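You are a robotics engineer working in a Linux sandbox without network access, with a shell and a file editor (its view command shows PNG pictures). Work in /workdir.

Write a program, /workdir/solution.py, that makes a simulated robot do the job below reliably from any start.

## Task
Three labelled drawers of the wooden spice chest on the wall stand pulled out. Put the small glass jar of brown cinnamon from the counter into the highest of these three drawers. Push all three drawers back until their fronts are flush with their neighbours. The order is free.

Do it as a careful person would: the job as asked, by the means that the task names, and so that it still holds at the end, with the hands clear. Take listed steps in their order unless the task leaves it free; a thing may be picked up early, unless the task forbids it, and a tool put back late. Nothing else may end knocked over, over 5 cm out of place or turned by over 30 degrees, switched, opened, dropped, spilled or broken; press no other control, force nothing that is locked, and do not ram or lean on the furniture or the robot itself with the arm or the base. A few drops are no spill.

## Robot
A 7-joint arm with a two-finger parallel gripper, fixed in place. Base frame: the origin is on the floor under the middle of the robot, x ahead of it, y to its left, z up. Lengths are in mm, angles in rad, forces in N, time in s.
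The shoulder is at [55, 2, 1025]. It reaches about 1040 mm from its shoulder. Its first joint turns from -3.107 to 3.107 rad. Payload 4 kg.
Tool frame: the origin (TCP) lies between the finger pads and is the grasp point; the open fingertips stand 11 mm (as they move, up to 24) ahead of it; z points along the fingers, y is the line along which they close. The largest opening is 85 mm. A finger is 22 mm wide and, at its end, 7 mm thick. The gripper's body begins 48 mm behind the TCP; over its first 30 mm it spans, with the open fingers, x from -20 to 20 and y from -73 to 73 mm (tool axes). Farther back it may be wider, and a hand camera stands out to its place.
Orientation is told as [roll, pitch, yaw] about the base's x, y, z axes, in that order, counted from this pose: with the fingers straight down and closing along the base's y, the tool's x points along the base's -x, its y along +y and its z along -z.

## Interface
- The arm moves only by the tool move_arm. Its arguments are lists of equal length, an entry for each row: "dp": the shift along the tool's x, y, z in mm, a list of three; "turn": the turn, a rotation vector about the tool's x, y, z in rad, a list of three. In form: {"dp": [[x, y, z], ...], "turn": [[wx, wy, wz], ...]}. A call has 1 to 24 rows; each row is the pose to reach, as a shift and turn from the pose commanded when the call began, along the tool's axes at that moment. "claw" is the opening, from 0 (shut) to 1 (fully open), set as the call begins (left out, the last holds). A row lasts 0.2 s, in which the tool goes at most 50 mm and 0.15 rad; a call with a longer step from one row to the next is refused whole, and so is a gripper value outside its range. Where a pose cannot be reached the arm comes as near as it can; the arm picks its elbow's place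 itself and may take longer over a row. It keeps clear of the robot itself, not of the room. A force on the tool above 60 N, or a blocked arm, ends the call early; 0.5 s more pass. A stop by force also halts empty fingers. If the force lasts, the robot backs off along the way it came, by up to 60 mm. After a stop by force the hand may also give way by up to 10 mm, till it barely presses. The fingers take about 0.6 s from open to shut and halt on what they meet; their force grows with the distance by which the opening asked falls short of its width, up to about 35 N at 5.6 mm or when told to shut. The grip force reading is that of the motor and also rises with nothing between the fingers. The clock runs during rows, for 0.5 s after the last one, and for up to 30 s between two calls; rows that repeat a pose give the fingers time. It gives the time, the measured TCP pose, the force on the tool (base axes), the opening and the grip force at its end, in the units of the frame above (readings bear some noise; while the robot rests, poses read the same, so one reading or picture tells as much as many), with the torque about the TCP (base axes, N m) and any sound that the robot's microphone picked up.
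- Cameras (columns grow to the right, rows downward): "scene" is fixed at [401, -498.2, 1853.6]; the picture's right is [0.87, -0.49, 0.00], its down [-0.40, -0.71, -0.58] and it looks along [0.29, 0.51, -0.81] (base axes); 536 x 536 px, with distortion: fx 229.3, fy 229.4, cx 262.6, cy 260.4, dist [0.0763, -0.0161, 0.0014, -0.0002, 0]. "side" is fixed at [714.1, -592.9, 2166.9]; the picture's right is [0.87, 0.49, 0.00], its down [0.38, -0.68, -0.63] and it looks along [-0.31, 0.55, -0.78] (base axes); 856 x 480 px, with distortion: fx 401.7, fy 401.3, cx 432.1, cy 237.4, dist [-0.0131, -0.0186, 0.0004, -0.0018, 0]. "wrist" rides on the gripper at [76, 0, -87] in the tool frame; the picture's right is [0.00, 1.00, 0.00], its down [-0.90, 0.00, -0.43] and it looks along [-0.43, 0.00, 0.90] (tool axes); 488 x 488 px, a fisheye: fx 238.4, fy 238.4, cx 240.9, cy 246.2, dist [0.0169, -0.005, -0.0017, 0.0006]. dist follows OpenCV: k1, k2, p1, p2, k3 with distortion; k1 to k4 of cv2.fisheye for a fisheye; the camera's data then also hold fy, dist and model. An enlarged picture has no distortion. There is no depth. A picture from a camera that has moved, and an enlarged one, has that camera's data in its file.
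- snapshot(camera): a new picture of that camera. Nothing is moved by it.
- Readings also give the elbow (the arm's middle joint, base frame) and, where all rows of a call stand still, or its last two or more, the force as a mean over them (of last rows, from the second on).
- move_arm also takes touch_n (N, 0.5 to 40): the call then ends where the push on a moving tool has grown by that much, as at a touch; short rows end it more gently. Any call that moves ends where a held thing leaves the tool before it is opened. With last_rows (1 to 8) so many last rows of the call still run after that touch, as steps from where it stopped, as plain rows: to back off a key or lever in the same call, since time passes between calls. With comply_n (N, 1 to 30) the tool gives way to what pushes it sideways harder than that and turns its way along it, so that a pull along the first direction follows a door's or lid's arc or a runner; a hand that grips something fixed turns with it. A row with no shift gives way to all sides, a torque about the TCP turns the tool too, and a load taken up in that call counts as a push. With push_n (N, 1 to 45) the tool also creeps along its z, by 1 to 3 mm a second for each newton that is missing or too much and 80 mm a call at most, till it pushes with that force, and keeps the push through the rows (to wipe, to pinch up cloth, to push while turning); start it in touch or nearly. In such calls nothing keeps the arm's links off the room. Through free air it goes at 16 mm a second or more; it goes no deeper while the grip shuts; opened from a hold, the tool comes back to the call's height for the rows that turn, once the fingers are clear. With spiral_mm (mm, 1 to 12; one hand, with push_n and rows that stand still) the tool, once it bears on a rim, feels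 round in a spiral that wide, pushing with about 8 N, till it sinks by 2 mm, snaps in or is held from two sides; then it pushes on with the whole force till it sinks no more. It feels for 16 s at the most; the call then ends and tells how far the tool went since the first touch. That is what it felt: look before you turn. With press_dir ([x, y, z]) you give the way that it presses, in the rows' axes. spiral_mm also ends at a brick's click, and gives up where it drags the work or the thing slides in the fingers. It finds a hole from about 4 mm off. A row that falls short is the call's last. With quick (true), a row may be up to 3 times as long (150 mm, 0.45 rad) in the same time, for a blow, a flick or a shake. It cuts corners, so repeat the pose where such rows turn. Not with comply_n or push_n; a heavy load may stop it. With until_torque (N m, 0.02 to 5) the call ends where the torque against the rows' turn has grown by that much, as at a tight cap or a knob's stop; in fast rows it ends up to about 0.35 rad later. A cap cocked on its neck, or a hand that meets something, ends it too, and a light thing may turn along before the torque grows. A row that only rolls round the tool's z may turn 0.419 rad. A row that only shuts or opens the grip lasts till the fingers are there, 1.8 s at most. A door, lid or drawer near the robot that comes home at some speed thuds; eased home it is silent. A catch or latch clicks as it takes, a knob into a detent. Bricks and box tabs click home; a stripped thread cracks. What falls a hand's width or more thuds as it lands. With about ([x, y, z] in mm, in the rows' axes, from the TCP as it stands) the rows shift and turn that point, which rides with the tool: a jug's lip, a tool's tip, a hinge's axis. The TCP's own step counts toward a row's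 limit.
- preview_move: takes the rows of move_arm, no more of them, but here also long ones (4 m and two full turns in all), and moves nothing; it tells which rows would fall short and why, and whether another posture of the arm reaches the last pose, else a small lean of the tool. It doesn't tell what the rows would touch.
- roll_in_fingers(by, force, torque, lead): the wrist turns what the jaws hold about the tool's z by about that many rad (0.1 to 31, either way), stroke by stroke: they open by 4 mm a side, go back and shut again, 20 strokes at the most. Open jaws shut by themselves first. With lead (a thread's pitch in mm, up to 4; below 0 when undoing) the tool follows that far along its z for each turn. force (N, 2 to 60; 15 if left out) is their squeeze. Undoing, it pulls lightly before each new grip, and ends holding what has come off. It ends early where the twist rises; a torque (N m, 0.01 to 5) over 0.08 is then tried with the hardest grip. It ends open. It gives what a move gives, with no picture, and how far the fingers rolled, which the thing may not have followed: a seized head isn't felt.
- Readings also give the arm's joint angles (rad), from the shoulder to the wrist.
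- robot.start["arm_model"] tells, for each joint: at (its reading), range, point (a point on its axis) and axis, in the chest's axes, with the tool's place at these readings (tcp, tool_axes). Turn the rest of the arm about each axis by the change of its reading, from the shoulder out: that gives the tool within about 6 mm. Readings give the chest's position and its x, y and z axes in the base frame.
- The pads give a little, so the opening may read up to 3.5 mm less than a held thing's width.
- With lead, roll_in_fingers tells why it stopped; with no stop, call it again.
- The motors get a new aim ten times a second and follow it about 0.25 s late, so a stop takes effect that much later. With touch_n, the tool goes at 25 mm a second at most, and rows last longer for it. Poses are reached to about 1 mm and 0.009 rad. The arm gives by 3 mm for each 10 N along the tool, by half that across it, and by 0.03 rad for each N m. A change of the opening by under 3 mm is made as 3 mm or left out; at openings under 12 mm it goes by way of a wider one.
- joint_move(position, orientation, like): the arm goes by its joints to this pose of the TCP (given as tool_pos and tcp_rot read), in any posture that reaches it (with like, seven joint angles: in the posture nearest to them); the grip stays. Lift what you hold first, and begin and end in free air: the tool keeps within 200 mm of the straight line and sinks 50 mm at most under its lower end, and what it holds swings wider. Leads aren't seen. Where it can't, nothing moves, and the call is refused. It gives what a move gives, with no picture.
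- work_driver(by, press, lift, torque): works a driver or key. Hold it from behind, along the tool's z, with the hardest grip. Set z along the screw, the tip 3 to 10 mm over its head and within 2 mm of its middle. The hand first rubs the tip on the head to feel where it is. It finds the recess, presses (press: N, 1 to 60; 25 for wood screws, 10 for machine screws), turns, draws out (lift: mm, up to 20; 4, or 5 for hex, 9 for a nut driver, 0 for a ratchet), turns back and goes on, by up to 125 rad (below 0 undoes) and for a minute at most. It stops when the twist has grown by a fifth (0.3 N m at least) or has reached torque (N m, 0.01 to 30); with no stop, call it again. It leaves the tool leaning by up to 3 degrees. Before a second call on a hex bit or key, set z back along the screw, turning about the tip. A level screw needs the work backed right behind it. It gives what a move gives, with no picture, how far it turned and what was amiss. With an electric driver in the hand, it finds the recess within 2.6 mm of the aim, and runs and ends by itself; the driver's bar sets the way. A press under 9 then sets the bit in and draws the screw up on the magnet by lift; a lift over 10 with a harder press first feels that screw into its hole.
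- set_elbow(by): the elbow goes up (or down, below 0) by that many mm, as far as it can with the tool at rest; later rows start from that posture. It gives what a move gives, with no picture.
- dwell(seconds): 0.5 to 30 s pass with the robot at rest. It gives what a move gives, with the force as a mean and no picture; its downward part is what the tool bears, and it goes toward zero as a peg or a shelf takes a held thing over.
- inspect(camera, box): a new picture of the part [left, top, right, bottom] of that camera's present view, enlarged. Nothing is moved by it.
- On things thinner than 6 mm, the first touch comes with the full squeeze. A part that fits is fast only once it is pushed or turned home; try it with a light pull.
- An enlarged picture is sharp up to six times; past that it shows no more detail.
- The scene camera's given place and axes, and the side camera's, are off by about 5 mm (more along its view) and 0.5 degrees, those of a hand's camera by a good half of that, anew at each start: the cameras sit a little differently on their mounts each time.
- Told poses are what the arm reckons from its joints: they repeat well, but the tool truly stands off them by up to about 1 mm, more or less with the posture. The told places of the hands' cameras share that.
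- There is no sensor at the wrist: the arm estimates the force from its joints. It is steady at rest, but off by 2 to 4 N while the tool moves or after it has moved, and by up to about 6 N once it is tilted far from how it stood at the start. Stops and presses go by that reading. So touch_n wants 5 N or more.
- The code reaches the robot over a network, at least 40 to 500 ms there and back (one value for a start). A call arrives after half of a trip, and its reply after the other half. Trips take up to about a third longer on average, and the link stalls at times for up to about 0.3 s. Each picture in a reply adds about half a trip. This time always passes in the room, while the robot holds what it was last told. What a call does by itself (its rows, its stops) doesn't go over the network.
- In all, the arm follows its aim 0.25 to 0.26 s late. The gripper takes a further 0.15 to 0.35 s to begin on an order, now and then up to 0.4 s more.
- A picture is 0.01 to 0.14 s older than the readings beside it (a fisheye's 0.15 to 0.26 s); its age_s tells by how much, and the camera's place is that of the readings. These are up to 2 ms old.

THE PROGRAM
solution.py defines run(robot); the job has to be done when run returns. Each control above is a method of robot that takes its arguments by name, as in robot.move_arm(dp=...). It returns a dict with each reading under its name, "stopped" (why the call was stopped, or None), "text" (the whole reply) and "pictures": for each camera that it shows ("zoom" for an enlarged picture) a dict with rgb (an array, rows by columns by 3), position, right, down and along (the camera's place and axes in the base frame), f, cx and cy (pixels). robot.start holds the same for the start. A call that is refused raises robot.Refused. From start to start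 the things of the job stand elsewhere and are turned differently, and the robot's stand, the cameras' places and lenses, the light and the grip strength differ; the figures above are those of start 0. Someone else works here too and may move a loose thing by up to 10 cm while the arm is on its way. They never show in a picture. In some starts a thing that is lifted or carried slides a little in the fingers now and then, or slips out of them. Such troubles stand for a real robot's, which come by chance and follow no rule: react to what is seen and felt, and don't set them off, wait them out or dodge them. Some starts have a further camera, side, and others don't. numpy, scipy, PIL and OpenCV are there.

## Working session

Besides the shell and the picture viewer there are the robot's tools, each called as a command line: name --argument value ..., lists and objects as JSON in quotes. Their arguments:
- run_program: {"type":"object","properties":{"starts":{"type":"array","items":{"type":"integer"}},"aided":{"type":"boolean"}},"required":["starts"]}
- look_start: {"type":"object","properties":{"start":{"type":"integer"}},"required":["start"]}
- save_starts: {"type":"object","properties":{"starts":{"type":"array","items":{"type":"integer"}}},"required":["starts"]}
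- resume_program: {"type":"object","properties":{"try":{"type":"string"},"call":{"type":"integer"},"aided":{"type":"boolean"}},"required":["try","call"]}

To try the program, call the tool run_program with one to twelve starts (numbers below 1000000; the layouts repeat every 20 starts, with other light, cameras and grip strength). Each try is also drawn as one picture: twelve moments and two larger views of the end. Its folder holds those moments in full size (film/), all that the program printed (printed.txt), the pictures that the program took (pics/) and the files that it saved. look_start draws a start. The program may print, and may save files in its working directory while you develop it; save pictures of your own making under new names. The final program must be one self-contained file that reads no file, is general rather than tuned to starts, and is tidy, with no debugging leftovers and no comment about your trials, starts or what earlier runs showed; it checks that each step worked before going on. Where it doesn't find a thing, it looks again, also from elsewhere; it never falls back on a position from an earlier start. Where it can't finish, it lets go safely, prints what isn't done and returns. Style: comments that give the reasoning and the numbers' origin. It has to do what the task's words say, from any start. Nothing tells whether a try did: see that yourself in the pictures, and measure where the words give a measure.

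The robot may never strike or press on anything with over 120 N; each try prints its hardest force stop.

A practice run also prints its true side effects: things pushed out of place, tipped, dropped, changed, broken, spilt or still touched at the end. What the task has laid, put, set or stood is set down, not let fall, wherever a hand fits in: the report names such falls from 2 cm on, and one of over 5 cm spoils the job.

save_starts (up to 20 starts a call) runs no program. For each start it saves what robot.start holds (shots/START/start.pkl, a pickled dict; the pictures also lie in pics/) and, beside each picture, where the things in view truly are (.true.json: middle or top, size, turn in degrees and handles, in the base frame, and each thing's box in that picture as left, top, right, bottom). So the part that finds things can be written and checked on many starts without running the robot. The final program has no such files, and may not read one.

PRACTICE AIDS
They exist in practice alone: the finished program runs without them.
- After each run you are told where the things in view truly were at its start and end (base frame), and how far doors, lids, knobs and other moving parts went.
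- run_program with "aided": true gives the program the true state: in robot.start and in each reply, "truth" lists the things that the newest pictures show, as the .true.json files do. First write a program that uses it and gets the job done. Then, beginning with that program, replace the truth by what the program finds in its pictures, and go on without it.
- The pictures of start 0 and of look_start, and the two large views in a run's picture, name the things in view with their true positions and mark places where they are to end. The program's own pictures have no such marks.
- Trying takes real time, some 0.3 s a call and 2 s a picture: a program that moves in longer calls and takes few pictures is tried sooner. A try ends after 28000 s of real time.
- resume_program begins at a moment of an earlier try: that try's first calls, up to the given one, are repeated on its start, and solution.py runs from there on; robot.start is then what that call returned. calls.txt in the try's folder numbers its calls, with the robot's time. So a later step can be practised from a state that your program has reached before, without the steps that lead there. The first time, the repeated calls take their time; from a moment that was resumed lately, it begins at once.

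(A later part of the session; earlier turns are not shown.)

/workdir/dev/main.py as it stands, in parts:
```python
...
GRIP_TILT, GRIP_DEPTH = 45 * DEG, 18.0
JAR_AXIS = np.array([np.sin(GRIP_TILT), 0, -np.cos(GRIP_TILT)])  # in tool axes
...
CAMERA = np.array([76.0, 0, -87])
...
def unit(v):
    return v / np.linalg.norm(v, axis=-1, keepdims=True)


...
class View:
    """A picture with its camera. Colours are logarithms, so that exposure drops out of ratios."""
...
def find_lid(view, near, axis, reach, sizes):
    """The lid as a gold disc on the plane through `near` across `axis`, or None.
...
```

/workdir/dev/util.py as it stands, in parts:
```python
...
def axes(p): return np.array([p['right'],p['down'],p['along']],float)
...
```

run_program --starts '[210,211,212,213,214,215,216,217,218,219,324,332]'

```text
start 210: the program ran to its end; ended at 194 s after 102 calls; force stops 0; side effects: none; picture: runs/019_start210/film.png
truly, at the start (base frame, mm): cinnamon jar middle [167.0, -612.0, 909.0], turned -21.0 degrees; cinnamon drawer middle [661.0, 125.0, 1290.0], slid to 120.0 (shut 0.0, open 125.0); sugar drawer middle [701.0, -175.0, 1182.0], slid to 80.0 (shut 0.0, open 125.0); walnut drawer middle [681.0, -25.0, 1074.0], slid to 100.0 (shut 0.0, open 125.0); walnut middle [686.0, -40.0, 1062.0], turned -88.0 degrees; walnut middle [687.0, 16.0, 1062.0], turned -103.0 degrees; walnut middle [738.0, -39.0, 1062.0], turned -107.0 degrees; walnut middle [737.0, 12.0, 1062.0], turned -99.0 degrees; sage drawer middle [781.0, -25.0, 1182.0], slid to 0.0 (shut 0.0, open 125.0); bay leaf drawer middle [781.0, -175.0, 1074.0], slid to 0.0 (shut 0.0, open 125.0); aniseed drawer middle [781.0, -25.0, 1290.0], slid to 0.0 (shut 0.0, open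 125.0); linden drawer middle [781.0, 125.0, 1182.0], slid to 0.0 (shut 0.0, open 125.0); garlic drawer middle [781.0, 125.0, 1074.0], slid to 0.0 (shut 0.0, open 125.0)
truly, at the end (base frame, mm): cinnamon jar middle [805.0, 126.0, 1305.0], turned 71.0 degrees; cinnamon drawer middle [781.0, 125.0, 1290.0], slid to -0.0 (shut 0.0, open 125.0); sugar drawer middle [781.0, -175.0, 1182.0], slid to -0.0 (shut 0.0, open 125.0); walnut drawer middle [781.0, -25.0, 1074.0], slid to -0.0 (shut 0.0, open 125.0); aniseed drawer middle [781.0, -25.0, 1290.0], slid to 0.0 (shut 0.0, open 125.0); mahlab drawer middle [781.0, -175.0, 1290.0], slid to 0.0 (shut 0.0, open 125.0); sage drawer middle [781.0, -25.0, 1182.0], slid to 0.0 (shut 0.0, open 125.0); bay leaf drawer middle [781.0, -175.0, 1074.0], slid to 0.0 (shut 0.0, open 125.0); soap drawer middle [781.0, -325.0, 1290.0], slid to 0.0 (shut 0.0, open 125.0); walnut middle [786.0, -40.0, 1062.0], turned -88.0 degrees; linden drawer middle [781.0, 125.0, 1182.0], slid to 0.0 (shut 0.0, open 125.0); tea drawer middle [781.0, -325.0, 1182.0], slid to -0.0 (shut 0.0, open 125.0); walnut middle [787.0, 16.0, 1062.0], turned -103.0 degrees
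truly, parts that move: cinnamon drawer slides from 0 (shut) to 125 (open) mm: 120 at the start, -0 to 120 on the way, -0 at the end; sugar drawer slides from 0 (shut) to 125 (open) mm: 80 at the start, -0 to 80 on the way, -0 at the end; walnut drawer slides from 0 (shut) to 125 (open) mm: 100 at the start, -0 to 100 on the way, -0 at the end; sage drawer slides from 0 (shut) to 125 (open) mm: 0 at the start, 0 to 0 on the way, 0 at the end; bay leaf drawer slides from 0 (shut) to 125 (open) mm: 0 at the start, 0 to 0 on the way, 0 at the end; aniseed drawer slides from 0 (shut) to 125 (open) mm: 0 at the start, 0 to 0 on the way, 0 at the end; linden drawer slides from 0 (shut) to 125 (open) mm: 0 at the start, 0 to 0 on the way, 0 at the end; garlic drawer slides from 0 (shut) to 125 (open) mm: 0 at the start, 0 to 0 on the way, 0 at the end
The jar stands in the highest drawer, and the three drawers are flush.

start 211: the program ran to its end; ended at 176 s after 97 calls; force stops 0; side effects: none; picture: runs/019_start211/film.png
truly, at the start (base frame, mm): cinnamon jar middle [26.0, -469.0, 909.0], turned 126.0 degrees; cinnamon drawer middle [711.0, 175.0, 1290.0], slid to 120.0 (shut 0.0, open 125.0); sugar drawer middle [751.0, -125.0, 1182.0], slid to 80.0 (shut 0.0, open 125.0); walnut drawer middle [731.0, 25.0, 1074.0], slid to 100.0 (shut 0.0, open 125.0); walnut middle [736.0, 10.0, 1062.0], turned -88.0 degrees; walnut middle [737.0, 66.0, 1062.0], turned -103.0 degrees; sugar cube middle [786.0, -74.0, 1161.0], turned -73.0 degrees; sugar cube middle [783.0, -102.0, 1161.0], turned -70.0 degrees; walnut middle [787.0, 62.0, 1062.0], turned -99.0 degrees
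truly, at the end (base frame, mm): cinnamon jar middle [852.0, 174.0, 1305.0], turned -100.0 degrees; cinnamon drawer middle [831.0, 175.0, 1290.0], slid to -0.0 (shut 0.0, open 125.0); sugar drawer middle [831.0, -125.0, 1182.0], slid to -0.0 (shut 0.0, open 125.0); walnut drawer middle [831.0, 25.0, 1074.0], slid to -0.0 (shut 0.0, open 125.0); mahlab drawer middle [831.0, -125.0, 1290.0], slid to 0.0 (shut 0.0, open 125.0); aniseed drawer middle [831.0, 25.0, 1290.0], slid to 0.0 (shut 0.0, open 125.0); sage drawer middle [831.0, 25.0, 1182.0], slid to 0.0 (shut 0.0, open 125.0); sugar cube middle [863.0, -102.0, 1161.0], turned -70.0 degrees; sugar cube middle [866.0, -74.0, 1161.0], turned -73.0 degrees; bay leaf drawer middle [831.0, -125.0, 1074.0], slid to 0.0 (shut 0.0, open 125.0); soap drawer middle [831.0, -275.0, 1290.0], slid to 0.0 (shut 0.0, open 125.0); walnut middle [836.0, 10.0, 1062.0], turned -88.0 degrees; tea drawer middle [831.0, -275.0, 1182.0], slid to -0.0 (shut 0.0, open 125.0); linden drawer middle [831.0, 175.0, 1182.0], slid to 0.0 (shut 0.0, open 125.0); olive oil soap middle [860.0, -254.0, 1279.0], turned -90.0 degrees; walnut middle [837.0, 66.0, 1062.0], turned -103.0 degrees
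truly, parts that move: cinnamon drawer slides from 0 (shut) to 125 (open) mm: 120 at the start, -0 to 120 on the way, -0 at the end; sugar drawer slides from 0 (shut) to 125 (open) mm: 80 at the start, -0 to 80 on the way, -0 at the end; walnut drawer slides from 0 (shut) to 125 (open) mm: 100 at the start, -0 to 100 on the way, -0 at the end; linden drawer slides from 0 (shut) to 125 (open) mm: 0 at the start, 0 to 0 on the way, 0 at the end; garlic drawer slides from 0 (shut) to 125 (open) mm: 0 at the start, 0 to 0 on the way, 0 at the end; sage drawer slides from 0 (shut) to 125 (open) mm: 0 at the start, 0 to 0 on the way, 0 at the end; aniseed drawer slides from 0 (shut) to 125 (open) mm: 0 at the start, 0 to 0 on the way, 0 at the end; mahlab drawer slides from 0 (shut) to 125 (open) mm: 0 at the start, 0 to 0 on the way, 0 at the end
The jar stands in the highest drawer, and the three drawers are flush.

start 212: the program ran to its end; ended at 149 s after 98 calls; force stops 0; side effects: none; picture: runs/019_start212/film.png
truly, at the start (base frame, mm): cinnamon jar middle [544.0, -395.0, 909.0], turned -40.0 degrees; cinnamon drawer middle [379.0, 556.0, 1290.0], slid to 120.0 (shut 0.0, open 125.0); sugar drawer middle [619.0, 372.0, 1182.0], slid to 80.0 (shut 0.0, open 125.0); walnut drawer middle [499.0, 464.0, 1074.0], slid to 100.0 (shut 0.0, open 125.0); walnut middle [513.0, 457.0, 1062.0], turned -43.0 degrees
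truly, at the end (base frame, mm): cinnamon jar middle [479.0, 654.0, 1305.0], turned 49.0 degrees; cinnamon drawer middle [464.0, 641.0, 1290.0], slid to -0.0 (shut 0.0, open 125.0); sugar drawer middle [676.0, 428.0, 1182.0], slid to -0.0 (shut 0.0, open 125.0); walnut drawer middle [570.0, 534.0, 1074.0], slid to 0.0 (shut 0.0, open 125.0); mahlab drawer middle [676.0, 428.0, 1290.0], slid to 0.0 (shut 0.0, open 125.0); aniseed drawer middle [570.0, 534.0, 1290.0], slid to 0.0 (shut 0.0, open 125.0); sage drawer middle [570.0, 534.0, 1182.0], slid to 0.0 (shut 0.0, open 125.0); bay leaf drawer middle [676.0, 428.0, 1074.0], slid to 0.0 (shut 0.0, open 125.0); soap drawer middle [782.0, 322.0, 1290.0], slid to 0.0 (shut 0.0, open 125.0); walnut middle [584.0, 528.0, 1062.0], turned -43.0 degrees; tea drawer middle [782.0, 322.0, 1182.0], slid to -0.0 (shut 0.0, open 125.0); linden drawer middle [464.0, 641.0, 1182.0], slid to 0.0 (shut 0.0, open 125.0)
truly, parts that move: cinnamon drawer slides from 0 (shut) to 125 (open) mm: 120 at the start, -0 to 120 on the way, -0 at the end; sugar drawer slides from 0 (shut) to 125 (open) mm: 80 at the start, -0 to 80 on the way, -0 at the end; walnut drawer slides from 0 (shut) to 125 (open) mm: 100 at the start, -0 to 100 on the way, 0 at the end; mahlab drawer slides from 0 (shut) to 125 (open) mm: 0 at the start, 0 to 0 on the way, 0 at the end; bay leaf drawer slides from 0 (shut) to 125 (open) mm: 0 at the start, 0 to 0 on the way, 0 at the end; sage drawer slides from 0 (shut) to 125 (open) mm: 0 at the start, 0 to 0 on the way, 0 at the end; aniseed drawer slides from 0 (shut) to 125 (open) mm: 0 at the start, 0 to 0 on the way, 0 at the end; soap drawer slides from 0 (shut) to 125 (open) mm: 0 at the start, 0 to 0 on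 the way, 0 at the end
The jar stands in the highest drawer, and the three drawers are flush.

start 213: the program ran to its end; ended at 144 s after 83 calls; force stops 0; side effects: none; picture: runs/019_start213/film.png
truly, at the start (base frame, mm): cinnamon jar middle [462.0, -565.0, 909.0], turned 78.0 degrees; cinnamon drawer middle [711.0, 75.0, 1290.0], slid to 120.0 (shut 0.0, open 125.0); sugar drawer middle [751.0, -225.0, 1182.0], slid to 80.0 (shut 0.0, open 125.0); walnut drawer middle [731.0, -75.0, 1074.0], slid to 100.0 (shut 0.0, open 125.0); walnut middle [736.0, -90.0, 1062.0], turned -88.0 degrees; walnut middle [737.0, -34.0, 1062.0], turned -103.0 degrees; sugar cube middle [756.0, -172.0, 1161.0], turned -102.0 degrees; sugar cube middle [754.0, -203.0, 1161.0], turned -84.0 degrees; walnut middle [788.0, -89.0, 1062.0], turned -107.0 degrees; walnut middle [787.0, -38.0, 1062.0], turned -99.0 degrees; sugar cube middle [786.0, -174.0, 1161.0], turned -73.0 degrees; sugar cube middle [783.0, -202.0, 1161.0], turned -70.0 degrees; sage drawer middle [831.0, -75.0, 1182.0], slid to 0.0 (shut 0.0, open 125.0); bay leaf drawer middle [831.0, -225.0, 1074.0], slid to 0.0 (shut 0.0, open 125.0); aniseed drawer middle [831.0, -75.0, 1290.0], slid to 0.0 (shut 0.0, open 125.0); linden drawer middle [831.0, 75.0, 1182.0], slid to 0.0 (shut 0.0, open 125.0)
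truly, at the end (base frame, mm): cinnamon jar middle [851.0, 74.0, 1305.0], turned 133.0 degrees; cinnamon drawer middle [831.0, 75.0, 1290.0], slid to -0.0 (shut 0.0, open 125.0); sugar drawer middle [831.0, -225.0, 1182.0], slid to -0.0 (shut 0.0, open 125.0); walnut drawer middle [831.0, -75.0, 1074.0], slid to -0.0 (shut 0.0, open 125.0); mahlab drawer middle [831.0, -225.0, 1290.0], slid to 0.0 (shut 0.0, open 125.0); aniseed drawer middle [831.0, -75.0, 1290.0], slid to 0.0 (shut 0.0, open 125.0); sage drawer middle [831.0, -75.0, 1182.0], slid to 0.0 (shut 0.0, open 125.0); sugar cube middle [836.0, -172.0, 1161.0], turned -102.0 degrees; sugar cube middle [834.0, -203.0, 1161.0], turned -84.0 degrees; bay leaf drawer middle [831.0, -225.0, 1074.0], slid to 0.0 (shut 0.0, open 125.0); sugar cube middle [863.0, -202.0, 1161.0], turned -70.0 degrees; sugar cube middle [866.0, -174.0, 1161.0], turned -73.0 degrees
truly, parts that move: cinnamon drawer slides from 0 (shut) to 125 (open) mm: 120 at the start, -0 to 120 on the way, -0 at the end; sugar drawer slides from 0 (shut) to 125 (open) mm: 80 at the start, -0 to 80 on the way, -0 at the end; walnut drawer slides from 0 (shut) to 125 (open) mm: 100 at the start, -0 to 100 on the way, -0 at the end; sage drawer slides from 0 (shut) to 125 (open) mm: 0 at the start, 0 to 0 on the way, 0 at the end; bay leaf drawer slides from 0 (shut) to 125 (open) mm: 0 at the start, 0 to 0 on the way, 0 at the end; aniseed drawer slides from 0 (shut) to 125 (open) mm: 0 at the start, 0 to 0 on the way, 0 at the end; linden drawer slides from 0 (shut) to 125 (open) mm: 0 at the start, 0 to 0 on the way, 0 at the end; garlic drawer slides from 0 (shut) to 125 (open) mm: 0 at the start, 0 to 0 on the way, 0 at the end
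The jar stands in the highest drawer, and the three drawers are flush.

start 214: the program ran to its end; ended at 187 s after 99 calls; force stops 0; side effects: none; picture: runs/019_start214/film.png
truly, at the start (base frame, mm): cinnamon jar middle [57.0, -612.0, 909.0], turned -43.0 degrees; cinnamon drawer middle [661.0, 225.0, 1290.0], slid to 120.0 (shut 0.0, open 125.0); sugar drawer middle [701.0, -75.0, 1182.0], slid to 80.0 (shut 0.0, open 125.0); walnut drawer middle [681.0, 75.0, 1074.0], slid to 100.0 (shut 0.0, open 125.0); walnut middle [686.0, 60.0, 1062.0], turned -88.0 degrees; walnut middle [737.0, 112.0, 1062.0], turned -99.0 degrees; bay leaf drawer middle [781.0, -75.0, 1074.0], slid to 0.0 (shut 0.0, open 125.0); sage drawer middle [781.0, 75.0, 1182.0], slid to 0.0 (shut 0.0, open 125.0); mahlab drawer middle [781.0, -75.0, 1290.0], slid to 0.0 (shut 0.0, open 125.0); aniseed drawer middle [781.0, 75.0, 1290.0], slid to 0.0 (shut 0.0, open 125.0)
truly, at the end (base frame, mm): cinnamon jar middle [802.0, 224.0, 1305.0], turned 46.0 degrees; cinnamon drawer middle [781.0, 225.0, 1290.0], slid to -0.0 (shut 0.0, open 125.0); sugar drawer middle [781.0, -75.0, 1182.0], slid to -0.0 (shut 0.0, open 125.0); walnut drawer middle [781.0, 75.0, 1074.0], slid to -0.0 (shut 0.0, open 125.0); mahlab drawer middle [781.0, -75.0, 1290.0], slid to 0.0 (shut 0.0, open 125.0); aniseed drawer middle [781.0, 75.0, 1290.0], slid to 0.0 (shut 0.0, open 125.0); sage drawer middle [781.0, 75.0, 1182.0], slid to 0.0 (shut 0.0, open 125.0); bay leaf drawer middle [781.0, -75.0, 1074.0], slid to 0.0 (shut 0.0, open 125.0); soap drawer middle [781.0, -225.0, 1290.0], slid to 0.0 (shut 0.0, open 125.0); walnut middle [786.0, 60.0, 1062.0], turned -88.0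 degrees; tea drawer middle [781.0, -225.0, 1182.0], slid to -0.0 (shut 0.0, open 125.0); olive oil soap middle [810.0, -204.0, 1279.0], turned -90.0 degrees; linden drawer middle [781.0, 225.0, 1182.0], slid to 0.0 (shut 0.0, open 125.0)
truly, parts that move: cinnamon drawer slides from 0 (shut) to 125 (open) mm: 120 at the start, -0 to 120 on the way, -0 at the end; sugar drawer slides from 0 (shut) to 125 (open) mm: 80 at the start, -0 to 80 on the way, -0 at the end; walnut drawer slides from 0 (shut) to 125 (open) mm: 100 at the start, -0 to 100 on the way, -0 at the end; bay leaf drawer slides from 0 (shut) to 125 (open) mm: 0 at the start, 0 to 0 on the way, 0 at the end; sage drawer slides from 0 (shut) to 125 (open) mm: 0 at the start, 0 to 0 on the way, 0 at the end; mahlab drawer slides from 0 (shut) to 125 (open) mm: 0 at the start, 0 to 0 on the way, 0 at the end; aniseed drawer slides from 0 (shut) to 125 (open) mm: 0 at the start, 0 to 0 on the way, 0 at the end; clove drawer slides from 0 (shut) to 125 (open) mm: 0 at the start, 0 to 0 on the way, 0 at the end
The jar stands in the highest drawer, and the three drawers are flush.

start 215: the program ran to its end; ended at 165 s after 104 calls; force stops 0; side effects: none; picture: runs/019_start215/film.png
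truly, at the start (base frame, mm): cinnamon jar middle [91.0, -563.0, 909.0], turned -7.0 degrees; cinnamon drawer middle [661.0, 125.0, 1290.0], slid to 120.0 (shut 0.0, open 125.0); sugar drawer middle [701.0, -175.0, 1182.0], slid to 80.0 (shut 0.0, open 125.0); walnut drawer middle [681.0, -25.0, 1074.0], slid to 100.0 (shut 0.0, open 125.0); walnut middle [686.0, -40.0, 1062.0], turned -88.0 degrees; walnut middle [687.0, 16.0, 1062.0], turned -103.0 degrees; walnut middle [737.0, 12.0, 1062.0], turned -99.0 degrees; sage drawer middle [781.0, -25.0, 1182.0], slid to 0.0 (shut 0.0, open 125.0); bay leaf drawer middle [781.0, -175.0, 1074.0], slid to 0.0 (shut 0.0, open 125.0); aniseed drawer middle [781.0, -25.0, 1290.0], slid to 0.0 (shut 0.0, open 125.0); linden drawer middle [781.0, 125.0, 1182.0], slid to 0.0 (shut 0.0, open 125.0); garlic drawer middle [781.0, 125.0, 1074.0], slid to 0.0 (shut 0.0, open 125.0)
truly, at the end (base frame, mm): cinnamon jar middle [803.0, 124.0, 1305.0], turned 66.0 degrees; cinnamon drawer middle [781.0, 125.0, 1290.0], slid to -0.0 (shut 0.0, open 125.0); sugar drawer middle [781.0, -175.0, 1182.0], slid to -0.0 (shut 0.0, open 125.0); walnut drawer middle [781.0, -25.0, 1074.0], slid to -0.0 (shut 0.0, open 125.0); mahlab drawer middle [781.0, -175.0, 1290.0], slid to 0.0 (shut 0.0, open 125.0); aniseed drawer middle [781.0, -25.0, 1290.0], slid to 0.0 (shut 0.0, open 125.0); sage drawer middle [781.0, -25.0, 1182.0], slid to 0.0 (shut 0.0, open 125.0); bay leaf drawer middle [781.0, -175.0, 1074.0], slid to 0.0 (shut 0.0, open 125.0); soap drawer middle [781.0, -325.0, 1290.0], slid to 0.0 (shut 0.0, open 125.0); walnut middle [786.0, -40.0, 1062.0], turned -88.0 degrees; tea drawer middle [781.0, -325.0, 1182.0], slid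 to -0.0 (shut 0.0, open 125.0); linden drawer middle [781.0, 125.0, 1182.0], slid to 0.0 (shut 0.0, open 125.0); olive oil soap middle [810.0, -304.0, 1279.0], turned -90.0 degrees; walnut middle [787.0, 16.0, 1062.0], turned -103.0 degrees
truly, parts that move: cinnamon drawer slides from 0 (shut) to 125 (open) mm: 120 at the start, -0 to 120 on the way, -0 at the end; sugar drawer slides from 0 (shut) to 125 (open) mm: 80 at the start, -0 to 80 on the way, -0 at the end; walnut drawer slides from 0 (shut) to 125 (open) mm: 100 at the start, -0 to 100 on the way, -0 at the end; sage drawer slides from 0 (shut) to 125 (open) mm: 0 at the start, 0 to 0 on the way, 0 at the end; bay leaf drawer slides from 0 (shut) to 125 (open) mm: 0 at the start, 0 to 0 on the way, 0 at the end; aniseed drawer slides from 0 (shut) to 125 (open) mm: 0 at the start, 0 to 0 on the way, 0 at the end; linden drawer slides from 0 (shut) to 125 (open) mm: 0 at the start, 0 to 0 on the way, 0 at the end; garlic drawer slides from 0 (shut) to 125 (open) mm: 0 at the start, 0 to 0 on the way, 0 at the end
The jar stands in the highest drawer, and the three drawers are flush.

start 216: the program ran to its end; ended at 157 s after 84 calls; force stops 0; side effects: none; picture: runs/019_start216/film.png
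truly, at the start (base frame, mm): cinnamon jar middle [17.0, -700.0, 909.0], turned -69.0 degrees; cinnamon drawer middle [511.0, 75.0, 1290.0], slid to 120.0 (shut 0.0, open 125.0); sugar drawer middle [551.0, -225.0, 1182.0], slid to 80.0 (shut 0.0, open 125.0); walnut drawer middle [531.0, -75.0, 1074.0], slid to 100.0 (shut 0.0, open 125.0); linden drawer middle [631.0, 75.0, 1182.0], slid to 0.0 (shut 0.0, open 125.0); garlic drawer middle [631.0, 75.0, 1074.0], slid to 0.0 (shut 0.0, open 125.0); walnut middle [537.0, -34.0, 1062.0], turned -103.0 degrees; walnut middle [587.0, -38.0, 1062.0], turned -99.0 degrees; walnut middle [536.0, -90.0, 1062.0], turned -88.0 degrees; walnut middle [588.0, -89.0, 1062.0], turned -107.0 degrees; sage drawer middle [631.0, -75.0, 1182.0], slid to 0.0 (shut 0.0, open 125.0)
truly, at the end (base frame, mm): cinnamon jar middle [652.0, 74.0, 1305.0], turned 26.0 degrees; cinnamon drawer middle [631.0, 75.0, 1290.0], slid to -0.0 (shut 0.0, open 125.0); sugar drawer middle [631.0, -225.0, 1182.0], slid to -0.0 (shut 0.0, open 125.0); walnut drawer middle [631.0, -75.0, 1074.0], slid to -0.0 (shut 0.0, open 125.0); mahlab drawer middle [631.0, -225.0, 1290.0], slid to 0.0 (shut 0.0, open 125.0); aniseed drawer middle [631.0, -75.0, 1290.0], slid to 0.0 (shut 0.0, open 125.0); sage drawer middle [631.0, -75.0, 1182.0], slid to 0.0 (shut 0.0, open 125.0); sugar cube middle [636.0, -172.0, 1161.0], turned -102.0 degrees; sugar cube middle [634.0, -203.0, 1161.0], turned -84.0 degrees; soap drawer middle [631.0, -375.0, 1290.0], slid to 0.0 (shut 0.0, open 125.0); sugar cube middle [666.0, -174.0, 1161.0], turned -73.0 degrees
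truly, parts that move: cinnamon drawer slides from 0 (shut) to 125 (open) mm: 120 at the start, -0 to 120 on the way, -0 at the end; sugar drawer slides from 0 (shut) to 125 (open) mm: 80 at the start, -0 to 80 on the way, -0 at the end; walnut drawer slides from 0 (shut) to 125 (open) mm: 100 at the start, -0 to 100 on the way, -0 at the end; linden drawer slides from 0 (shut) to 125 (open) mm: 0 at the start, 0 to 0 on the way, 0 at the end; garlic drawer slides from 0 (shut) to 125 (open) mm: 0 at the start, 0 to 0 on the way, 0 at the end; sage drawer slides from 0 (shut) to 125 (open) mm: 0 at the start, 0 to 0 on the way, 0 at the end; aniseed drawer slides from 0 (shut) to 125 (open) mm: 0 at the start, 0 to 0 on the way, 0 at the end; mahlab drawer slides from 0 (shut) to 125 (open) mm: 0 at the start, 0 to 0 on the way, 0 at the end
The jar stands in the highest drawer, and the three drawers are flush.

start 217: the program ran to its end; ended at 170 s after 102 calls; force stops 0; side effects: none; picture: runs/019_start217/film.png
truly, at the start (base frame, mm): cinnamon jar middle [68.0, -648.0, 909.0], turned 112.0 degrees; cinnamon drawer middle [661.0, 25.0, 1290.0], slid to 120.0 (shut 0.0, open 125.0); sugar drawer middle [701.0, -275.0, 1182.0], slid to 80.0 (shut 0.0, open 125.0); walnut drawer middle [681.0, -125.0, 1074.0], slid to 100.0 (shut 0.0, open 125.0); walnut middle [687.0, -84.0, 1062.0], turned -103.0 degrees; linden drawer middle [781.0, 25.0, 1182.0], slid to 0.0 (shut 0.0, open 125.0); garlic drawer middle [781.0, 25.0, 1074.0], slid to 0.0 (shut 0.0, open 125.0); walnut middle [686.0, -140.0, 1062.0], turned -88.0 degrees; walnut middle [737.0, -88.0, 1062.0], turned -99.0 degrees; walnut middle [738.0, -139.0, 1062.0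], turned -107.0 degrees; sage drawer middle [781.0, -125.0, 1182.0], slid to 0.0 (shut 0.0, open 125.0); aniseed drawer middle [781.0, -125.0, 1290.0], slid to 0.0 (shut 0.0, open 125.0)
truly, at the end (base frame, mm): cinnamon jar middle [799.0, 26.0, 1305.0], turned -147.0 degrees; cinnamon drawer middle [781.0, 25.0, 1290.0], slid to -0.0 (shut 0.0, open 125.0); sugar drawer middle [781.0, -275.0, 1182.0], slid to -0.0 (shut 0.0, open 125.0); walnut drawer middle [781.0, -125.0, 1074.0], slid to -0.0 (shut 0.0, open 125.0); mahlab drawer middle [781.0, -275.0, 1290.0], slid to 0.0 (shut 0.0, open 125.0); bay leaf drawer middle [781.0, -275.0, 1074.0], slid to 0.0 (shut 0.0, open 125.0); tea drawer middle [781.0, -425.0, 1182.0], slid to -0.0 (shut 0.0, open 125.0); sage drawer middle [781.0, -125.0, 1182.0], slid to 0.0 (shut 0.0, open 125.0); soap drawer middle [781.0, -425.0, 1290.0], slid to 0.0 (shut 0.0, open 125.0); clove drawer middle [781.0, -425.0, 1074.0], slid to 0.0 (shut 0.0, open 125.0); aniseed drawer middle [781.0, -125.0, 1290.0], slid to 0.0 (shut 0.0, open 125.0); walnut middle [786.0, -140.0, 1062.0], turned -88.0 degrees
truly, parts that move: cinnamon drawer slides from 0 (shut) to 125 (open) mm: 120 at the start, -0 to 120 on the way, -0 at the end; sugar drawer slides from 0 (shut) to 125 (open) mm: 80 at the start, -0 to 80 on the way, -0 at the end; walnut drawer slides from 0 (shut) to 125 (open) mm: 100 at the start, -0 to 100 on the way, -0 at the end; linden drawer slides from 0 (shut) to 125 (open) mm: 0 at the start, 0 to 0 on the way, 0 at the end; garlic drawer slides from 0 (shut) to 125 (open) mm: 0 at the start, 0 to 0 on the way, 0 at the end; sage drawer slides from 0 (shut) to 125 (open) mm: 0 at the start, 0 to 0 on the way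, 0 at the end; aniseed drawer slides from 0 (shut) to 125 (open) mm: 0 at the start, 0 to 0 on the way, 0 at the end; bay leaf drawer slides from 0 (shut) to 125 (open) mm: 0 at the start, 0 to 0 on the way, 0 at the end
The jar stands in the highest drawer, and the three drawers are flush.

start 218: the program ran to its end; ended at 144 s after 99 calls; force stops 0; side effects: none; picture: runs/019_start218/film.png
truly, at the start (base frame, mm): cinnamon jar middle [182.0, -621.0, 909.0], turned -147.0 degrees; cinnamon drawer middle [511.0, 75.0, 1290.0], slid to 120.0 (shut 0.0, open 125.0); sugar drawer middle [551.0, -225.0, 1182.0], slid to 80.0 (shut 0.0, open 125.0); walnut drawer middle [531.0, -75.0, 1074.0], slid to 100.0 (shut 0.0, open 125.0); linden drawer middle [631.0, 75.0, 1182.0], slid to 0.0 (shut 0.0, open 125.0); garlic drawer middle [631.0, 75.0, 1074.0], slid to 0.0 (shut 0.0, open 125.0); walnut middle [537.0, -34.0, 1062.0], turned -103.0 degrees; walnut middle [587.0, -38.0, 1062.0], turned -99.0 degrees; walnut middle [536.0, -90.0, 1062.0], turned -88.0 degrees; walnut middle [588.0, -89.0, 1062.0], turned -107.0 degrees; sage drawer middle [631.0, -75.0, 1182.0], slid to 0.0 (shut 0.0, open 125.0)
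truly, at the end (base frame, mm): cinnamon jar middle [652.0, 76.0, 1305.0], turned -79.0 degrees; cinnamon drawer middle [631.0, 75.0, 1290.0], slid to -0.0 (shut 0.0, open 125.0); sugar drawer middle [631.0, -225.0, 1182.0], slid to -0.0 (shut 0.0, open 125.0); walnut drawer middle [631.0, -75.0, 1074.0], slid to -0.0 (shut 0.0, open 125.0); aniseed drawer middle [631.0, -75.0, 1290.0], slid to 0.0 (shut 0.0, open 125.0); mahlab drawer middle [631.0, -225.0, 1290.0], slid to 0.0 (shut 0.0, open 125.0); sage drawer middle [631.0, -75.0, 1182.0], slid to 0.0 (shut 0.0, open 125.0); sugar cube middle [636.0, -172.0, 1161.0], turned -102.0 degrees; sugar cube middle [634.0, -203.0, 1161.0], turned -84.0 degrees; soap drawer middle [631.0, -375.0, 1290.0], slid to 0.0 (shut 0.0, open 125.0); sugar cube middle [663.0, -202.0, 1161.0], turned -70.0 degrees; sugar cube middle [666.0, -174.0, 1161.0], turned -73.0 degrees
truly, parts that move: cinnamon drawer slides from 0 (shut) to 125 (open) mm: 120 at the start, -0 to 120 on the way, -0 at the end; sugar drawer slides from 0 (shut) to 125 (open) mm: 80 at the start, -0 to 80 on the way, -0 at the end; walnut drawer slides from 0 (shut) to 125 (open) mm: 100 at the start, -0 to 100 on the way, -0 at the end; linden drawer slides from 0 (shut) to 125 (open) mm: 0 at the start, 0 to 0 on the way, 0 at the end; garlic drawer slides from 0 (shut) to 125 (open) mm: 0 at the start, 0 to 0 on the way, 0 at the end; sage drawer slides from 0 (shut) to 125 (open) mm: 0 at the start, 0 to 0 on the way, 0 at the end; aniseed drawer slides from 0 (shut) to 125 (open) mm: 0 at the start, 0 to 0 on the way, 0 at the end; mahlab drawer slides from 0 (shut) to 125 (open) mm: 0 at the start, 0 to 0 on the way, 0 at the end
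The jar stands in the highest drawer, and the three drawers are flush.

start 219: the program ran to its end; ended at 136 s after 85 calls; force stops 0; side effects: none; picture: runs/019_start219/film.png
truly, at the start (base frame, mm): cinnamon jar middle [50.0, -600.0, 909.0], turned 166.0 degrees; cinnamon drawer middle [611.0, 175.0, 1290.0], slid to 120.0 (shut 0.0, open 125.0); sugar drawer middle [651.0, -125.0, 1182.0], slid to 80.0 (shut 0.0, open 125.0); walnut drawer middle [631.0, 25.0, 1074.0], slid to 100.0 (shut 0.0, open 125.0); walnut middle [636.0, 10.0, 1062.0], turned -88.0 degrees; walnut middle [637.0, 66.0, 1062.0], turned -103.0 degrees; sugar cube middle [686.0, -74.0, 1161.0], turned -73.0 degrees; sugar cube middle [683.0, -102.0, 1161.0], turned -70.0 degrees; walnut middle [687.0, 62.0, 1062.0], turned -99.0 degrees; sage drawer middle [731.0, 25.0, 1182.0], slid to 0.0 (shut 0.0, open 125.0); bay leaf drawer middle [731.0, -125.0, 1074.0], slid to 0.0 (shut 0.0, open 125.0); aniseed drawer middle [731.0, 25.0, 1290.0], slid to 0.0 (shut 0.0, open 125.0); mahlab drawer middle [731.0, -125.0, 1290.0], slid to 0.0 (shut 0.0, open 125.0); linden drawer middle [731.0, 175.0, 1182.0], slid to 0.0 (shut 0.0, open 125.0); garlic drawer middle [731.0, 175.0, 1074.0], slid to 0.0 (shut 0.0, open 125.0); tea drawer middle [731.0, -275.0, 1182.0], slid to -0.0 (shut 0.0, open 125.0)
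truly, at the end (base frame, mm): cinnamon jar middle [752.0, 177.0, 1305.0], turned -107.0 degrees; cinnamon drawer middle [731.0, 175.0, 1290.0], slid to -0.0 (shut 0.0, open 125.0); sugar drawer middle [731.0, -125.0, 1182.0], slid to -0.0 (shut 0.0, open 125.0); walnut drawer middle [731.0, 25.0, 1074.0], slid to -0.0 (shut 0.0, open 125.0); mahlab drawer middle [731.0, -125.0, 1290.0], slid to 0.0 (shut 0.0, open 125.0); aniseed drawer middle [731.0, 25.0, 1290.0], slid to 0.0 (shut 0.0, open 125.0); sage drawer middle [731.0, 25.0, 1182.0], slid to 0.0 (shut 0.0, open 125.0); soap drawer middle [731.0, -275.0, 1290.0], slid to 0.0 (shut 0.0, open 125.0)
truly, parts that move: cinnamon drawer slides from 0 (shut) to 125 (open) mm: 120 at the start, -0 to 120 on the way, -0 at the end; sugar drawer slides from 0 (shut) to 125 (open) mm: 80 at the start, -0 to 80 on the way, -0 at the end; walnut drawer slides from 0 (shut) to 125 (open) mm: 100 at the start, -0 to 100 on the way, -0 at the end; sage drawer slides from 0 (shut) to 125 (open) mm: 0 at the start, 0 to 0 on the way, 0 at the end; bay leaf drawer slides from 0 (shut) to 125 (open) mm: 0 at the start, 0 to 0 on the way, 0 at the end; aniseed drawer slides from 0 (shut) to 125 (open) mm: 0 at the start, 0 to 0 on the way, 0 at the end; mahlab drawer slides from 0 (shut) to 125 (open) mm: 0 at the start, 0 to 0 on the way, 0 at the end; linden drawer slides from 0 (shut) to 125 (open) mm: 0 at the start, 0 to 0 on the way, 0 at the end
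The jar stands in the highest drawer, and the three drawers are flush.

start 324: the program ran to its end; ended at 192 s after 92 calls; force stops 0; side effects: none; picture: runs/019_start324/film.png
truly, at the start (base frame, mm): cinnamon jar middle [32.0, -710.0, 909.0], turned 51.0 degrees; cinnamon drawer middle [511.0, 175.0, 1290.0], slid to 120.0 (shut 0.0, open 125.0); sugar drawer middle [551.0, -125.0, 1182.0], slid to 80.0 (shut 0.0, open 125.0); walnut drawer middle [531.0, 25.0, 1074.0], slid to 100.0 (shut 0.0, open 125.0); walnut middle [536.0, 10.0, 1062.0], turned -88.0 degrees; sugar cube middle [554.0, -103.0, 1161.0], turned -84.0 degrees; sugar cube middle [583.0, -102.0, 1161.0], turned -70.0 degrees; sage drawer middle [631.0, 25.0, 1182.0], slid to 0.0 (shut 0.0, open 125.0); bay leaf drawer middle [631.0, -125.0, 1074.0], slid to 0.0 (shut 0.0, open 125.0); aniseed drawer middle [631.0, 25.0, 1290.0], slid to 0.0 (shut 0.0, open 125.0); mahlab drawer middle [631.0, -125.0, 1290.0], slid to 0.0 (shut 0.0, open 125.0); linden drawer middle [631.0, 175.0, 1182.0], slid to 0.0 (shut 0.0, open 125.0); garlic drawer middle [631.0, 175.0, 1074.0], slid to 0.0 (shut 0.0, open 125.0); tea drawer middle [631.0, -275.0, 1182.0], slid to -0.0 (shut 0.0, open 125.0); clove drawer middle [631.0, -275.0, 1074.0], slid to 0.0 (shut 0.0, open 125.0); soap drawer middle [631.0, -275.0, 1290.0], slid to 0.0 (shut 0.0, open 125.0)
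truly, at the end (base frame, mm): cinnamon jar middle [657.0, 174.0, 1305.0], turned 151.0 degrees; cinnamon drawer middle [631.0, 175.0, 1290.0], slid to -0.0 (shut 0.0, open 125.0); sugar drawer middle [631.0, -125.0, 1182.0], slid to -0.0 (shut 0.0, open 125.0); walnut drawer middle [631.0, 25.0, 1074.0], slid to -0.0 (shut 0.0, open 125.0); mahlab drawer middle [631.0, -125.0, 1290.0], slid to 0.0 (shut 0.0, open 125.0); aniseed drawer middle [631.0, 25.0, 1290.0], slid to 0.0 (shut 0.0, open 125.0); sage drawer middle [631.0, 25.0, 1182.0], slid to 0.0 (shut 0.0, open 125.0); sugar cube middle [634.0, -103.0, 1161.0], turned -84.0 degrees; soap drawer middle [631.0, -275.0, 1290.0], slid to 0.0 (shut 0.0, open 125.0); sugar cube middle [663.0, -102.0, 1161.0], turned -70.0 degrees
truly, parts that move: cinnamon drawer slides from 0 (shut) to 125 (open) mm: 120 at the start, -0 to 120 on the way, -0 at the end; sugar drawer slides from 0 (shut) to 125 (open) mm: 80 at the start, -0 to 80 on the way, -0 at the end; walnut drawer slides from 0 (shut) to 125 (open) mm: 100 at the start, -0 to 100 on the way, -0 at the end; sage drawer slides from 0 (shut) to 125 (open) mm: 0 at the start, 0 to 0 on the way, 0 at the end; bay leaf drawer slides from 0 (shut) to 125 (open) mm: 0 at the start, 0 to 0 on the way, 0 at the end; aniseed drawer slides from 0 (shut) to 125 (open) mm: 0 at the start, 0 to 0 on the way, 0 at the end; mahlab drawer slides from 0 (shut) to 125 (open) mm: 0 at the start, 0 to 0 on the way, 0 at the end; linden drawer slides from 0 (shut) to 125 (open) mm: 0 at the start, 0 to 0 on the way, 0 at the end
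The jar stands in the highest drawer, and the three drawers are flush.

start 332: the program ran to its end; ended at 146 s after 91 calls; force stops 0; side effects: none; picture: runs/019_start332/film.png
truly, at the start (base frame, mm): cinnamon jar middle [544.0, -395.0, 909.0], turned -40.0 degrees; cinnamon drawer middle [379.0, 556.0, 1290.0], slid to 120.0 (shut 0.0, open 125.0); sugar drawer middle [619.0, 372.0, 1182.0], slid to 80.0 (shut 0.0, open 125.0); walnut drawer middle [499.0, 464.0, 1074.0], slid to 100.0 (shut 0.0, open 125.0); sugar cube middle [606.0, 390.0, 1161.0], turned -39.0 degrees; walnut middle [513.0, 457.0, 1062.0], turned -43.0 degrees
truly, at the end (base frame, mm): cinnamon jar middle [482.0, 657.0, 1305.0], turned 46.0 degrees; cinnamon drawer middle [464.0, 641.0, 1290.0], slid to -0.0 (shut 0.0, open 125.0); sugar drawer middle [676.0, 428.0, 1182.0], slid to -0.0 (shut 0.0, open 125.0); walnut drawer middle [570.0, 534.0, 1074.0], slid to -0.0 (shut 0.0, open 125.0); mahlab drawer middle [676.0, 428.0, 1290.0], slid to 0.0 (shut 0.0, open 125.0); aniseed drawer middle [570.0, 534.0, 1290.0], slid to 0.0 (shut 0.0, open 125.0); sage drawer middle [570.0, 534.0, 1182.0], slid to 0.0 (shut 0.0, open 125.0); sugar cube middle [663.0, 446.0, 1161.0], turned -39.0 degrees; bay leaf drawer middle [676.0, 428.0, 1074.0], slid to 0.0 (shut 0.0, open 125.0); soap drawer middle [782.0, 322.0, 1290.0], slid to 0.0 (shut 0.0, open 125.0); walnut middle [584.0, 528.0, 1062.0], turned -43.0 degrees; tea drawer middle [782.0, 322.0, 1182.0], slid to -0.0 (shut 0.0, open 125.0); linden drawer middle [464.0, 641.0, 1182.0], slid to 0.0 (shut 0.0, open 125.0)
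truly, parts that move: cinnamon drawer slides from 0 (shut) to 125 (open) mm: 120 at the start, -0 to 120 on the way, -0 at the end; sugar drawer slides from 0 (shut) to 125 (open) mm: 80 at the start, -0 to 80 on the way, -0 at the end; walnut drawer slides from 0 (shut) to 125 (open) mm: 100 at the start, -0 to 100 on the way, -0 at the end; mahlab drawer slides from 0 (shut) to 125 (open) mm: 0 at the start, 0 to 0 on the way, 0 at the end; aniseed drawer slides from 0 (shut) to 125 (open) mm: 0 at the start, 0 to 0 on the way, 0 at the end; sage drawer slides from 0 (shut) to 125 (open) mm: 0 at the start, 0 to 0 on the way, 0 at the end; soap drawer slides from 0 (shut) to 125 (open) mm: 0 at the start, 0 to 0 on the way, 0 at the end; tea drawer slides from 0 (shut) to 125 (open) mm: -0 at the start, -0 to -0 on the way, -0 at the end
The jar stands in the highest drawer, and the three drawers are flush.
```

```bash
cd /workdir && ls runs/018_start207/pics | head -8; ls runs/018_start207/pics | wc -l; cat runs/018_start207/pics/$(ls runs/018_start207/pics | grep json | sed -n 8p); echo; for d in runs/018_* runs/019_*; do echo -n "$(basename $d) "; awk '{printf "%s", ($4=="move_arm"?"m":$4=="joint_move"?"J":$4=="snapshot"?"s":$4=="dwell"?"d":"?")} END{print ""}' $d/calls.txt; done; cat dev/wrap.py | head -70
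```

```text
000_scene.json
000_scene.png
000_side.json
000_side.png
000_wrist.json
000_wrist.png
010_wrist.json
010_wrist.png
64
{"position": [481.8, 372.4, 1180.9], "right": [0.7034, -0.7108, 0.0023], "down": [-0.5059, -0.5029, -0.7009], "along": [0.4994, 0.4918, -0.7134], "f": 238.4, "cx": 240.9, "cy": 246.2, "fy": 238.4, "dist": [0.0169, -0.005, -0.0017, 0.0006], "model": "fisheye", "age_s": 0.186}
018_start200 mJJJJsJJJJJsJJsmJJJJsmmmmsmJJJsmmmmsmJJJsJJsmmsmsmsmsmsmmsmsmsmsJJJJsmmsmmsmmsmJJJsmmmmmsJJs
018_start201 mmJJJJJsJJJsmJJJJsmmmmsmJJJsmmmmsmJJsJJsmmsmsmsmsmsmmsmsmsmsJJJJsmmsmmsmsmmsmJmJsmmmmmsJJs
018_start202 mJmJJJJsJJJJJsJJJsmJJJJsmmmmsmJJJJJsmmmmsmJJJsJJsmmsmsmsmsmsmmsmsmsmsJJJJsmmmsmmsmmsmJJJJJJsmmmmmsJJJJs
018_start203 mmJJJJsJJsmJJJsmmmmmsmJJJsmmmmsmJJsJJsmmsmsmsmsmsmmsmsmsmsJJJJsmmsmmsmmsmJJJJsmmmmmsJJJs
018_start204 mmJJJJJsJJJsJsmJJsmmmmsmJJJsmmmmsmJJsJJJsmmsmsmsmsmsmmsmsmsmsJJJJsmmsmmsmmsmJJJsmmmmmsJJJJJs
018_start205 mmJJJJJsJJsJsmJJJJJJsmmmmsmJJJsmmmmsmJJsJsmmsmsmsmsmsmmsmsmsmsJJJJsmmsmmsmmsmJJJJsmmmmmsJJJs
018_start206 mJJJJJsJJJJsJJsmJJJJsmmmmsmJJJsmmmmsmJJJsJJsmmsmsmsmsmsmmsmsmsmsJJJsmmsmmsmmsmJJJsmmmmmsJJs
018_start207 mJJJJJsJJsJJsmJJJsmmmmsmJJJsmmmmsmJJJsJJsmmsmsmsmmJsmmsmsmsmsmsmmsmsmsmsJJJsmmsmmsmmsmJJJJJsmmmmmsJJJs
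018_start208 mmJJJJJsJsmJJsmmmmsmJJJsmmmmsmJJsJJsmmsmsmsmsmsmmsmsmsmsJJJJsmmsmmsmsmsmmsmJJJsmmmmmsJJJs
018_start209 mJJJsJJJsJJJsmJJJJsmmmmsmJJJJsmmmmsmJJsJsmmsmsmsmsmsmmsmsmsmsJJJJJsmmsmmsmmsmJJJsmmmmmsJJs
019_start210 mJJJJsJJJsJJJsmJJJsmmmmsmJJJsmmmmsmJJsJJsmmsmsmmJsmmsmsmsmsmsmmsmsmsmsJJJJsmmsmmsmsmsmmsmJJJsmmmmmsJJs
019_start211 mJJJJsJJJsmJJsmmmmsmJJJsmmmmsmJJsJJsmmsmsmsmmJsJsmmsmsmsmsmsmmsmsmsmsJJJJsmmsmmsmmsmJJJsmmmmmsJJs
019_start212 mJJJsJJsmJJJJJsmmmmsmJJJJsmmmmsmJJsJsmmsmsmsmmJsmmsmsmsmsmsmmsmsmsmsJJJJJsmmsmmsmmsmJJJJsmmmmmsJJs
019_start213 mJJsJJJsmJJsmmmmsmJJJsmmmmsmJJJsJsmmsmsmsmsmsmmsmsmsmsJJJJsmmsmmsmmsmJJJJsmmmmmsJJs
019_start214 mJJJJJsJJJJJsJJsJJJJsmJJJJsmmmmsmJJJsmmmmsmJJsJsmmsmsmsmsmsmmsmsmsmsJJJJsmmsmmsmmsmJJJJJJsmmmmmsJJs
019_start215 mJJJJsJJJsJJJsmJJJsmmmmmsmJJJJsmmmmsmJJJsJsmmsmsmsmmJsJsmmsmsmsmsmsmmsmsmsmsJJJJsmmsmmsmmsmJJJsmmmmmsJJs
019_start216 mJJJJsJJJsmJJJsmmmmsmJJJsmmmmsmJJsJsmmsmsmsmsmsmmsmsmsmsJJJJsmmsmmsmmsmJJJsmmmmmsJJs
019_start217 mmJJJJJJsJJJJsmJJJsmmmmsmJJJsmmmmsmJJJsJsmmsmsmsmmJsmmsmsmsmsmsmmsmsmsmsJJJJsmmsmmsmmsmJJJJsmmmmmsJJJs
019_start218 mJJJJsJJJsmJJJsmmmmsmJJJsmmmmsmJJsJJsmmsmsmsmmJsJsmmsmsmsmsmsmmsmsmsmsJJJJsmmsmmsmmsmJJJsmmmmmsJJJs
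019_start219 mJJsJJJsJsmJJsmmmmsmJJJsmmmmsmJJsJsmmsmsmsmsmsmmsmsmsmsJJJJsmmsmmsmmsmJJJJJsmmmmmsJJs
019_start324 mmJJJJJsJJJsJsmJJsmmmmsmJJJsmmmmsmJJsJJJsmmsmsmsmsmsmmsmsmsmsJJJJsmmsmmsmmsmJJJsmmmmmsJJJJJs
019_start332 mJJJJsJJsmJJJJJJsmmmmsmJJsmmmmsmJJsJsmmsmsmsmsmsmmsmsmsmsJJJJJsmmsmmsmsmsmmsmJJJJsmmmmmsJJs


# ======== development wrapper
import pickle, time, traceback, functools
np.set_printoptions(precision=1, suppress=True, linewidth=220)
_L = []; _REC = []; _T = {}
def _log(*a): _L.append(' '.join(str(x) for x in a))
def _trace(cls, name, show=lambda self, a, r: r):
    f = getattr(cls, name)
    @functools.wraps(f)
    def g(self, *a, **k):
        t = time.process_time()
        r = f(self, *a, **k)
        _log(name, show(self, a, r), f'[{time.process_time() - t:.1f}]')
        return r
    setattr(cls, name, g)
def _chest(self, a, r):
    s = f'pose {self.pose[:3]} {self.pose[3] / DEG:.1f} mount {self.mount} out {({d: round(float(o), 1) for d, o in self.out.items()})} seen {list(self.seen.values())}'
    if 'o' in _T: s += f' ERR {(self.pose[:3] - _T["o"]) @ turn_z(self.pose[3])}'
    return s
_trace(Chest, 'add_look', _chest)
_trace(Job, 'locate_chest', lambda s, a, r: _chest(s.chest, a, r))
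_trace(Mover, 'route', lambda s, a, r: (None if r is None else len(r), round(float(np.linalg.norm(a[0] - s.q)), 1)))
_trace(Mover, 'travel')
_trace(Mover, 'go_to_best', lambda s, a, r: r and (r[0][1][:, 2], round(float(s.gap(a[1])))))
for _n in ('see_jar', 'lid_in_hand', 'come_down', 'pick_up', 'lower_onto', 'stand_in', 'push', 'survey'): _trace(Job, _n)
class _Robot:
    def __init__(self, r): self.r = r; self.start = r.start; self.Refused = r.Refused; self.note(r.start)
    def note(self, rep):
        for o in rep.get('truth', []):
            if o['name'] == 'cinnamon drawer':
                _T.setdefault('o', np.array(o['handles'][0]) - unit(np.array(o['axis'])) * o['now']); _T['d'] = o['now']
            if o['name'] == 'cinnamon jar': _T['j'] = (o['centre'], o['tilt'])
    def __getattr__(self, n):
        def f(**k):
            try: rep = getattr(self.r, n)(**k)
            except self.Refused as e: _log('  REFUSED', n, e); raise
            self.note(rep)
            if n == 'snapshot':
                _REC.append(dict(pic=rep['pictures'][k['camera']], line=len(_L), truth=rep.get('truth')))
                _log('  snap', len(_REC) - 1, _T.get('j', ''), _T.get('d', ''))
            else:
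                _log('  ', n, rep['time'], np.array(rep['tool_pos']), 'F', np.array(rep['contact_force']), 'w', rep['grip_width'], (rep['stopped'] or '')[:90], rep.get('heard', ''), 'q', np.round(rep['joint angles'], 2).tolist(), ('OFF' if np.abs(np.array(k['like']) - rep['joint angles']).max() > 0.2 else 'like', np.round(k['like'], 2).tolist()) if 'like' in k else '')
            return rep
        return f
_run = run
def run(robot):
    try: _run(_Robot(robot))
    except Exception: print(traceback.format_exc()[-900:])
    finally:
        open('log.txt', 'w').write('\n'.join(_L)); pickle.dump(_REC, open('pics.pkl', 'wb'))
```

```bash
cd /workdir && cat > dev/slides.py <<'EOF'
import sys, glob, json, os
sys.path.insert(0, 'dev')
import numpy as np, cv2
from main import *
CAM_AXES = np.array([[0,1,0],[-0.90,0,-0.43],[-0.43,0,0.90]]); CAM_AXES = unit(CAM_AXES)
def load(f):
    p = json.load(open(f)); p['rgb'] = cv2.imread(f[:-5]+'.png')[..., ::-1]; return p
for run in sys.argv[1:]:
  for d in sorted(glob.glob(f'runs/{run}_start*')):
    out = []
    for f in sorted(glob.glob(d + '/pics/*_wrist.json')):
        v = View(load(f))
        R = v.axes.T @ CAM_AXES
        pos = v.position - R @ CAMERA
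        axis = R @ JAR_AXIS
        if axis[2] < 0.9: continue
        r = find_lid(v, pos + axis * GRIP_DEPTH, axis, 55, (0.68, 1.15))
        if r is None: continue
        c, size = r
        lid = v.position + (c - v.position) / size
        off = lid - pos
        out.append((int(os.path.basename(f)[:3]), round(pos[2]), round(off @ axis), round(np.linalg.norm(off - axis * (off @ axis)))))
    # from the grip on
    k = [i for i, o in enumerate(out) if o[1] < 940]
    out = out[k[-1]:] if k else out
    print(os.path.basename(d), ' '.join(f'{z}:{h}/{s}' for n, z, h, s in out))
EOF
python dev/slides.py 018 019; ls runs | grep -E "start(4|12)$"
```

```text
018_start200 933:18/5 1000:18/5 1067:19/5 1133:18/5 1448:20/6 1351:21/6 1329:21/6
018_start201 933:20/5 1000:20/5 1067:20/5 1134:20/5 1449:24/4 1351:24/5 1329:25/5 1329:25/5
018_start202 933:22/5 1000:22/5 1067:21/5 1134:21/5 1445:22/5 1352:24/5 1329:24/4
018_start203 933:12/2 999:12/2 1067:12/2 1134:12/2 1448:14/2 1351:15/2 1328:16/3
018_start204 933:24/1 1000:24/1 1067:23/0 1134:23/1 1449:26/1 1351:26/1 1328:27/1 1392:7/46
018_start205 933:16/2 1000:16/2 1067:15/2 1134:15/2 1450:18/2 1352:18/2 1329:19/2
018_start206 933:13/1 1000:13/1 1067:13/1 1134:13/1 1447:14/2 1350:15/2 1329:15/2
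018_start207 933:18/3 1000:18/3 1067:18/3 1134:17/3 1448:18/3 1352:19/3 1330:19/3
018_start208 932:15/1 999:15/1 1066:16/1 1133:16/1 1448:12/3 1353:13/3 1336:13/3 1336:14/2 1335:13/2
018_start209 934:15/1 1000:14/1 1068:15/1 1134:14/1 1447:16/2 1350:17/2 1330:17/2
019_start210 933:21/3 999:21/3 1067:21/3 1133:21/3 1448:22/3 1351:23/3 1332:24/3 1332:24/3 1331:24/3
019_start211 932:21/6 1000:20/6 1067:20/6 1134:21/6 1449:23/5 1351:24/5 1328:24/5
019_start212 932:19/2 999:19/2 1066:19/2 1133:19/2 1448:20/2 1351:20/2 1328:21/2
019_start213 933:14/1 1000:14/1 1067:14/1 1134:14/1 1448:16/1 1349:16/1 1330:16/1 1393:9/44
019_start214 933:21/2 999:19/2 1066:19/2 1133:19/2 1448:23/3 1351:24/2 1330:24/3
019_start215 932:22/2 1000:21/2 1067:21/2 1134:21/2 1448:23/2 1352:24/2 1328:24/2
019_start216 933:19/3 1000:18/3 1067:18/3 1134:18/3 1447:20/3 1351:21/3 1330:21/3 1392:14/41
019_start217 933:23/4 1000:23/5 1067:24/5 1134:26/6 1449:25/4 1353:25/4 1329:26/4
019_start218 933:21/3 1000:21/3 1067:21/3 1134:21/3 1448:23/3 1351:22/3 1329:23/3
019_start219 933:15/3 1000:14/3 1067:14/3 1134:14/3 1451:17/3 1355:17/3 1329:17/3
019_start324 933:16/2 1000:16/2 1067:15/2 1134:14/2 1447:5/6 1361:8/6 1343:6/6
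019_start332 933:15/4 1000:15/4 1067:15/4 1134:15/4 1448:18/3 1350:17/2 1333:18/2 1333:18/2 1333:18/2
011_start4
012_start12
012_start4
```

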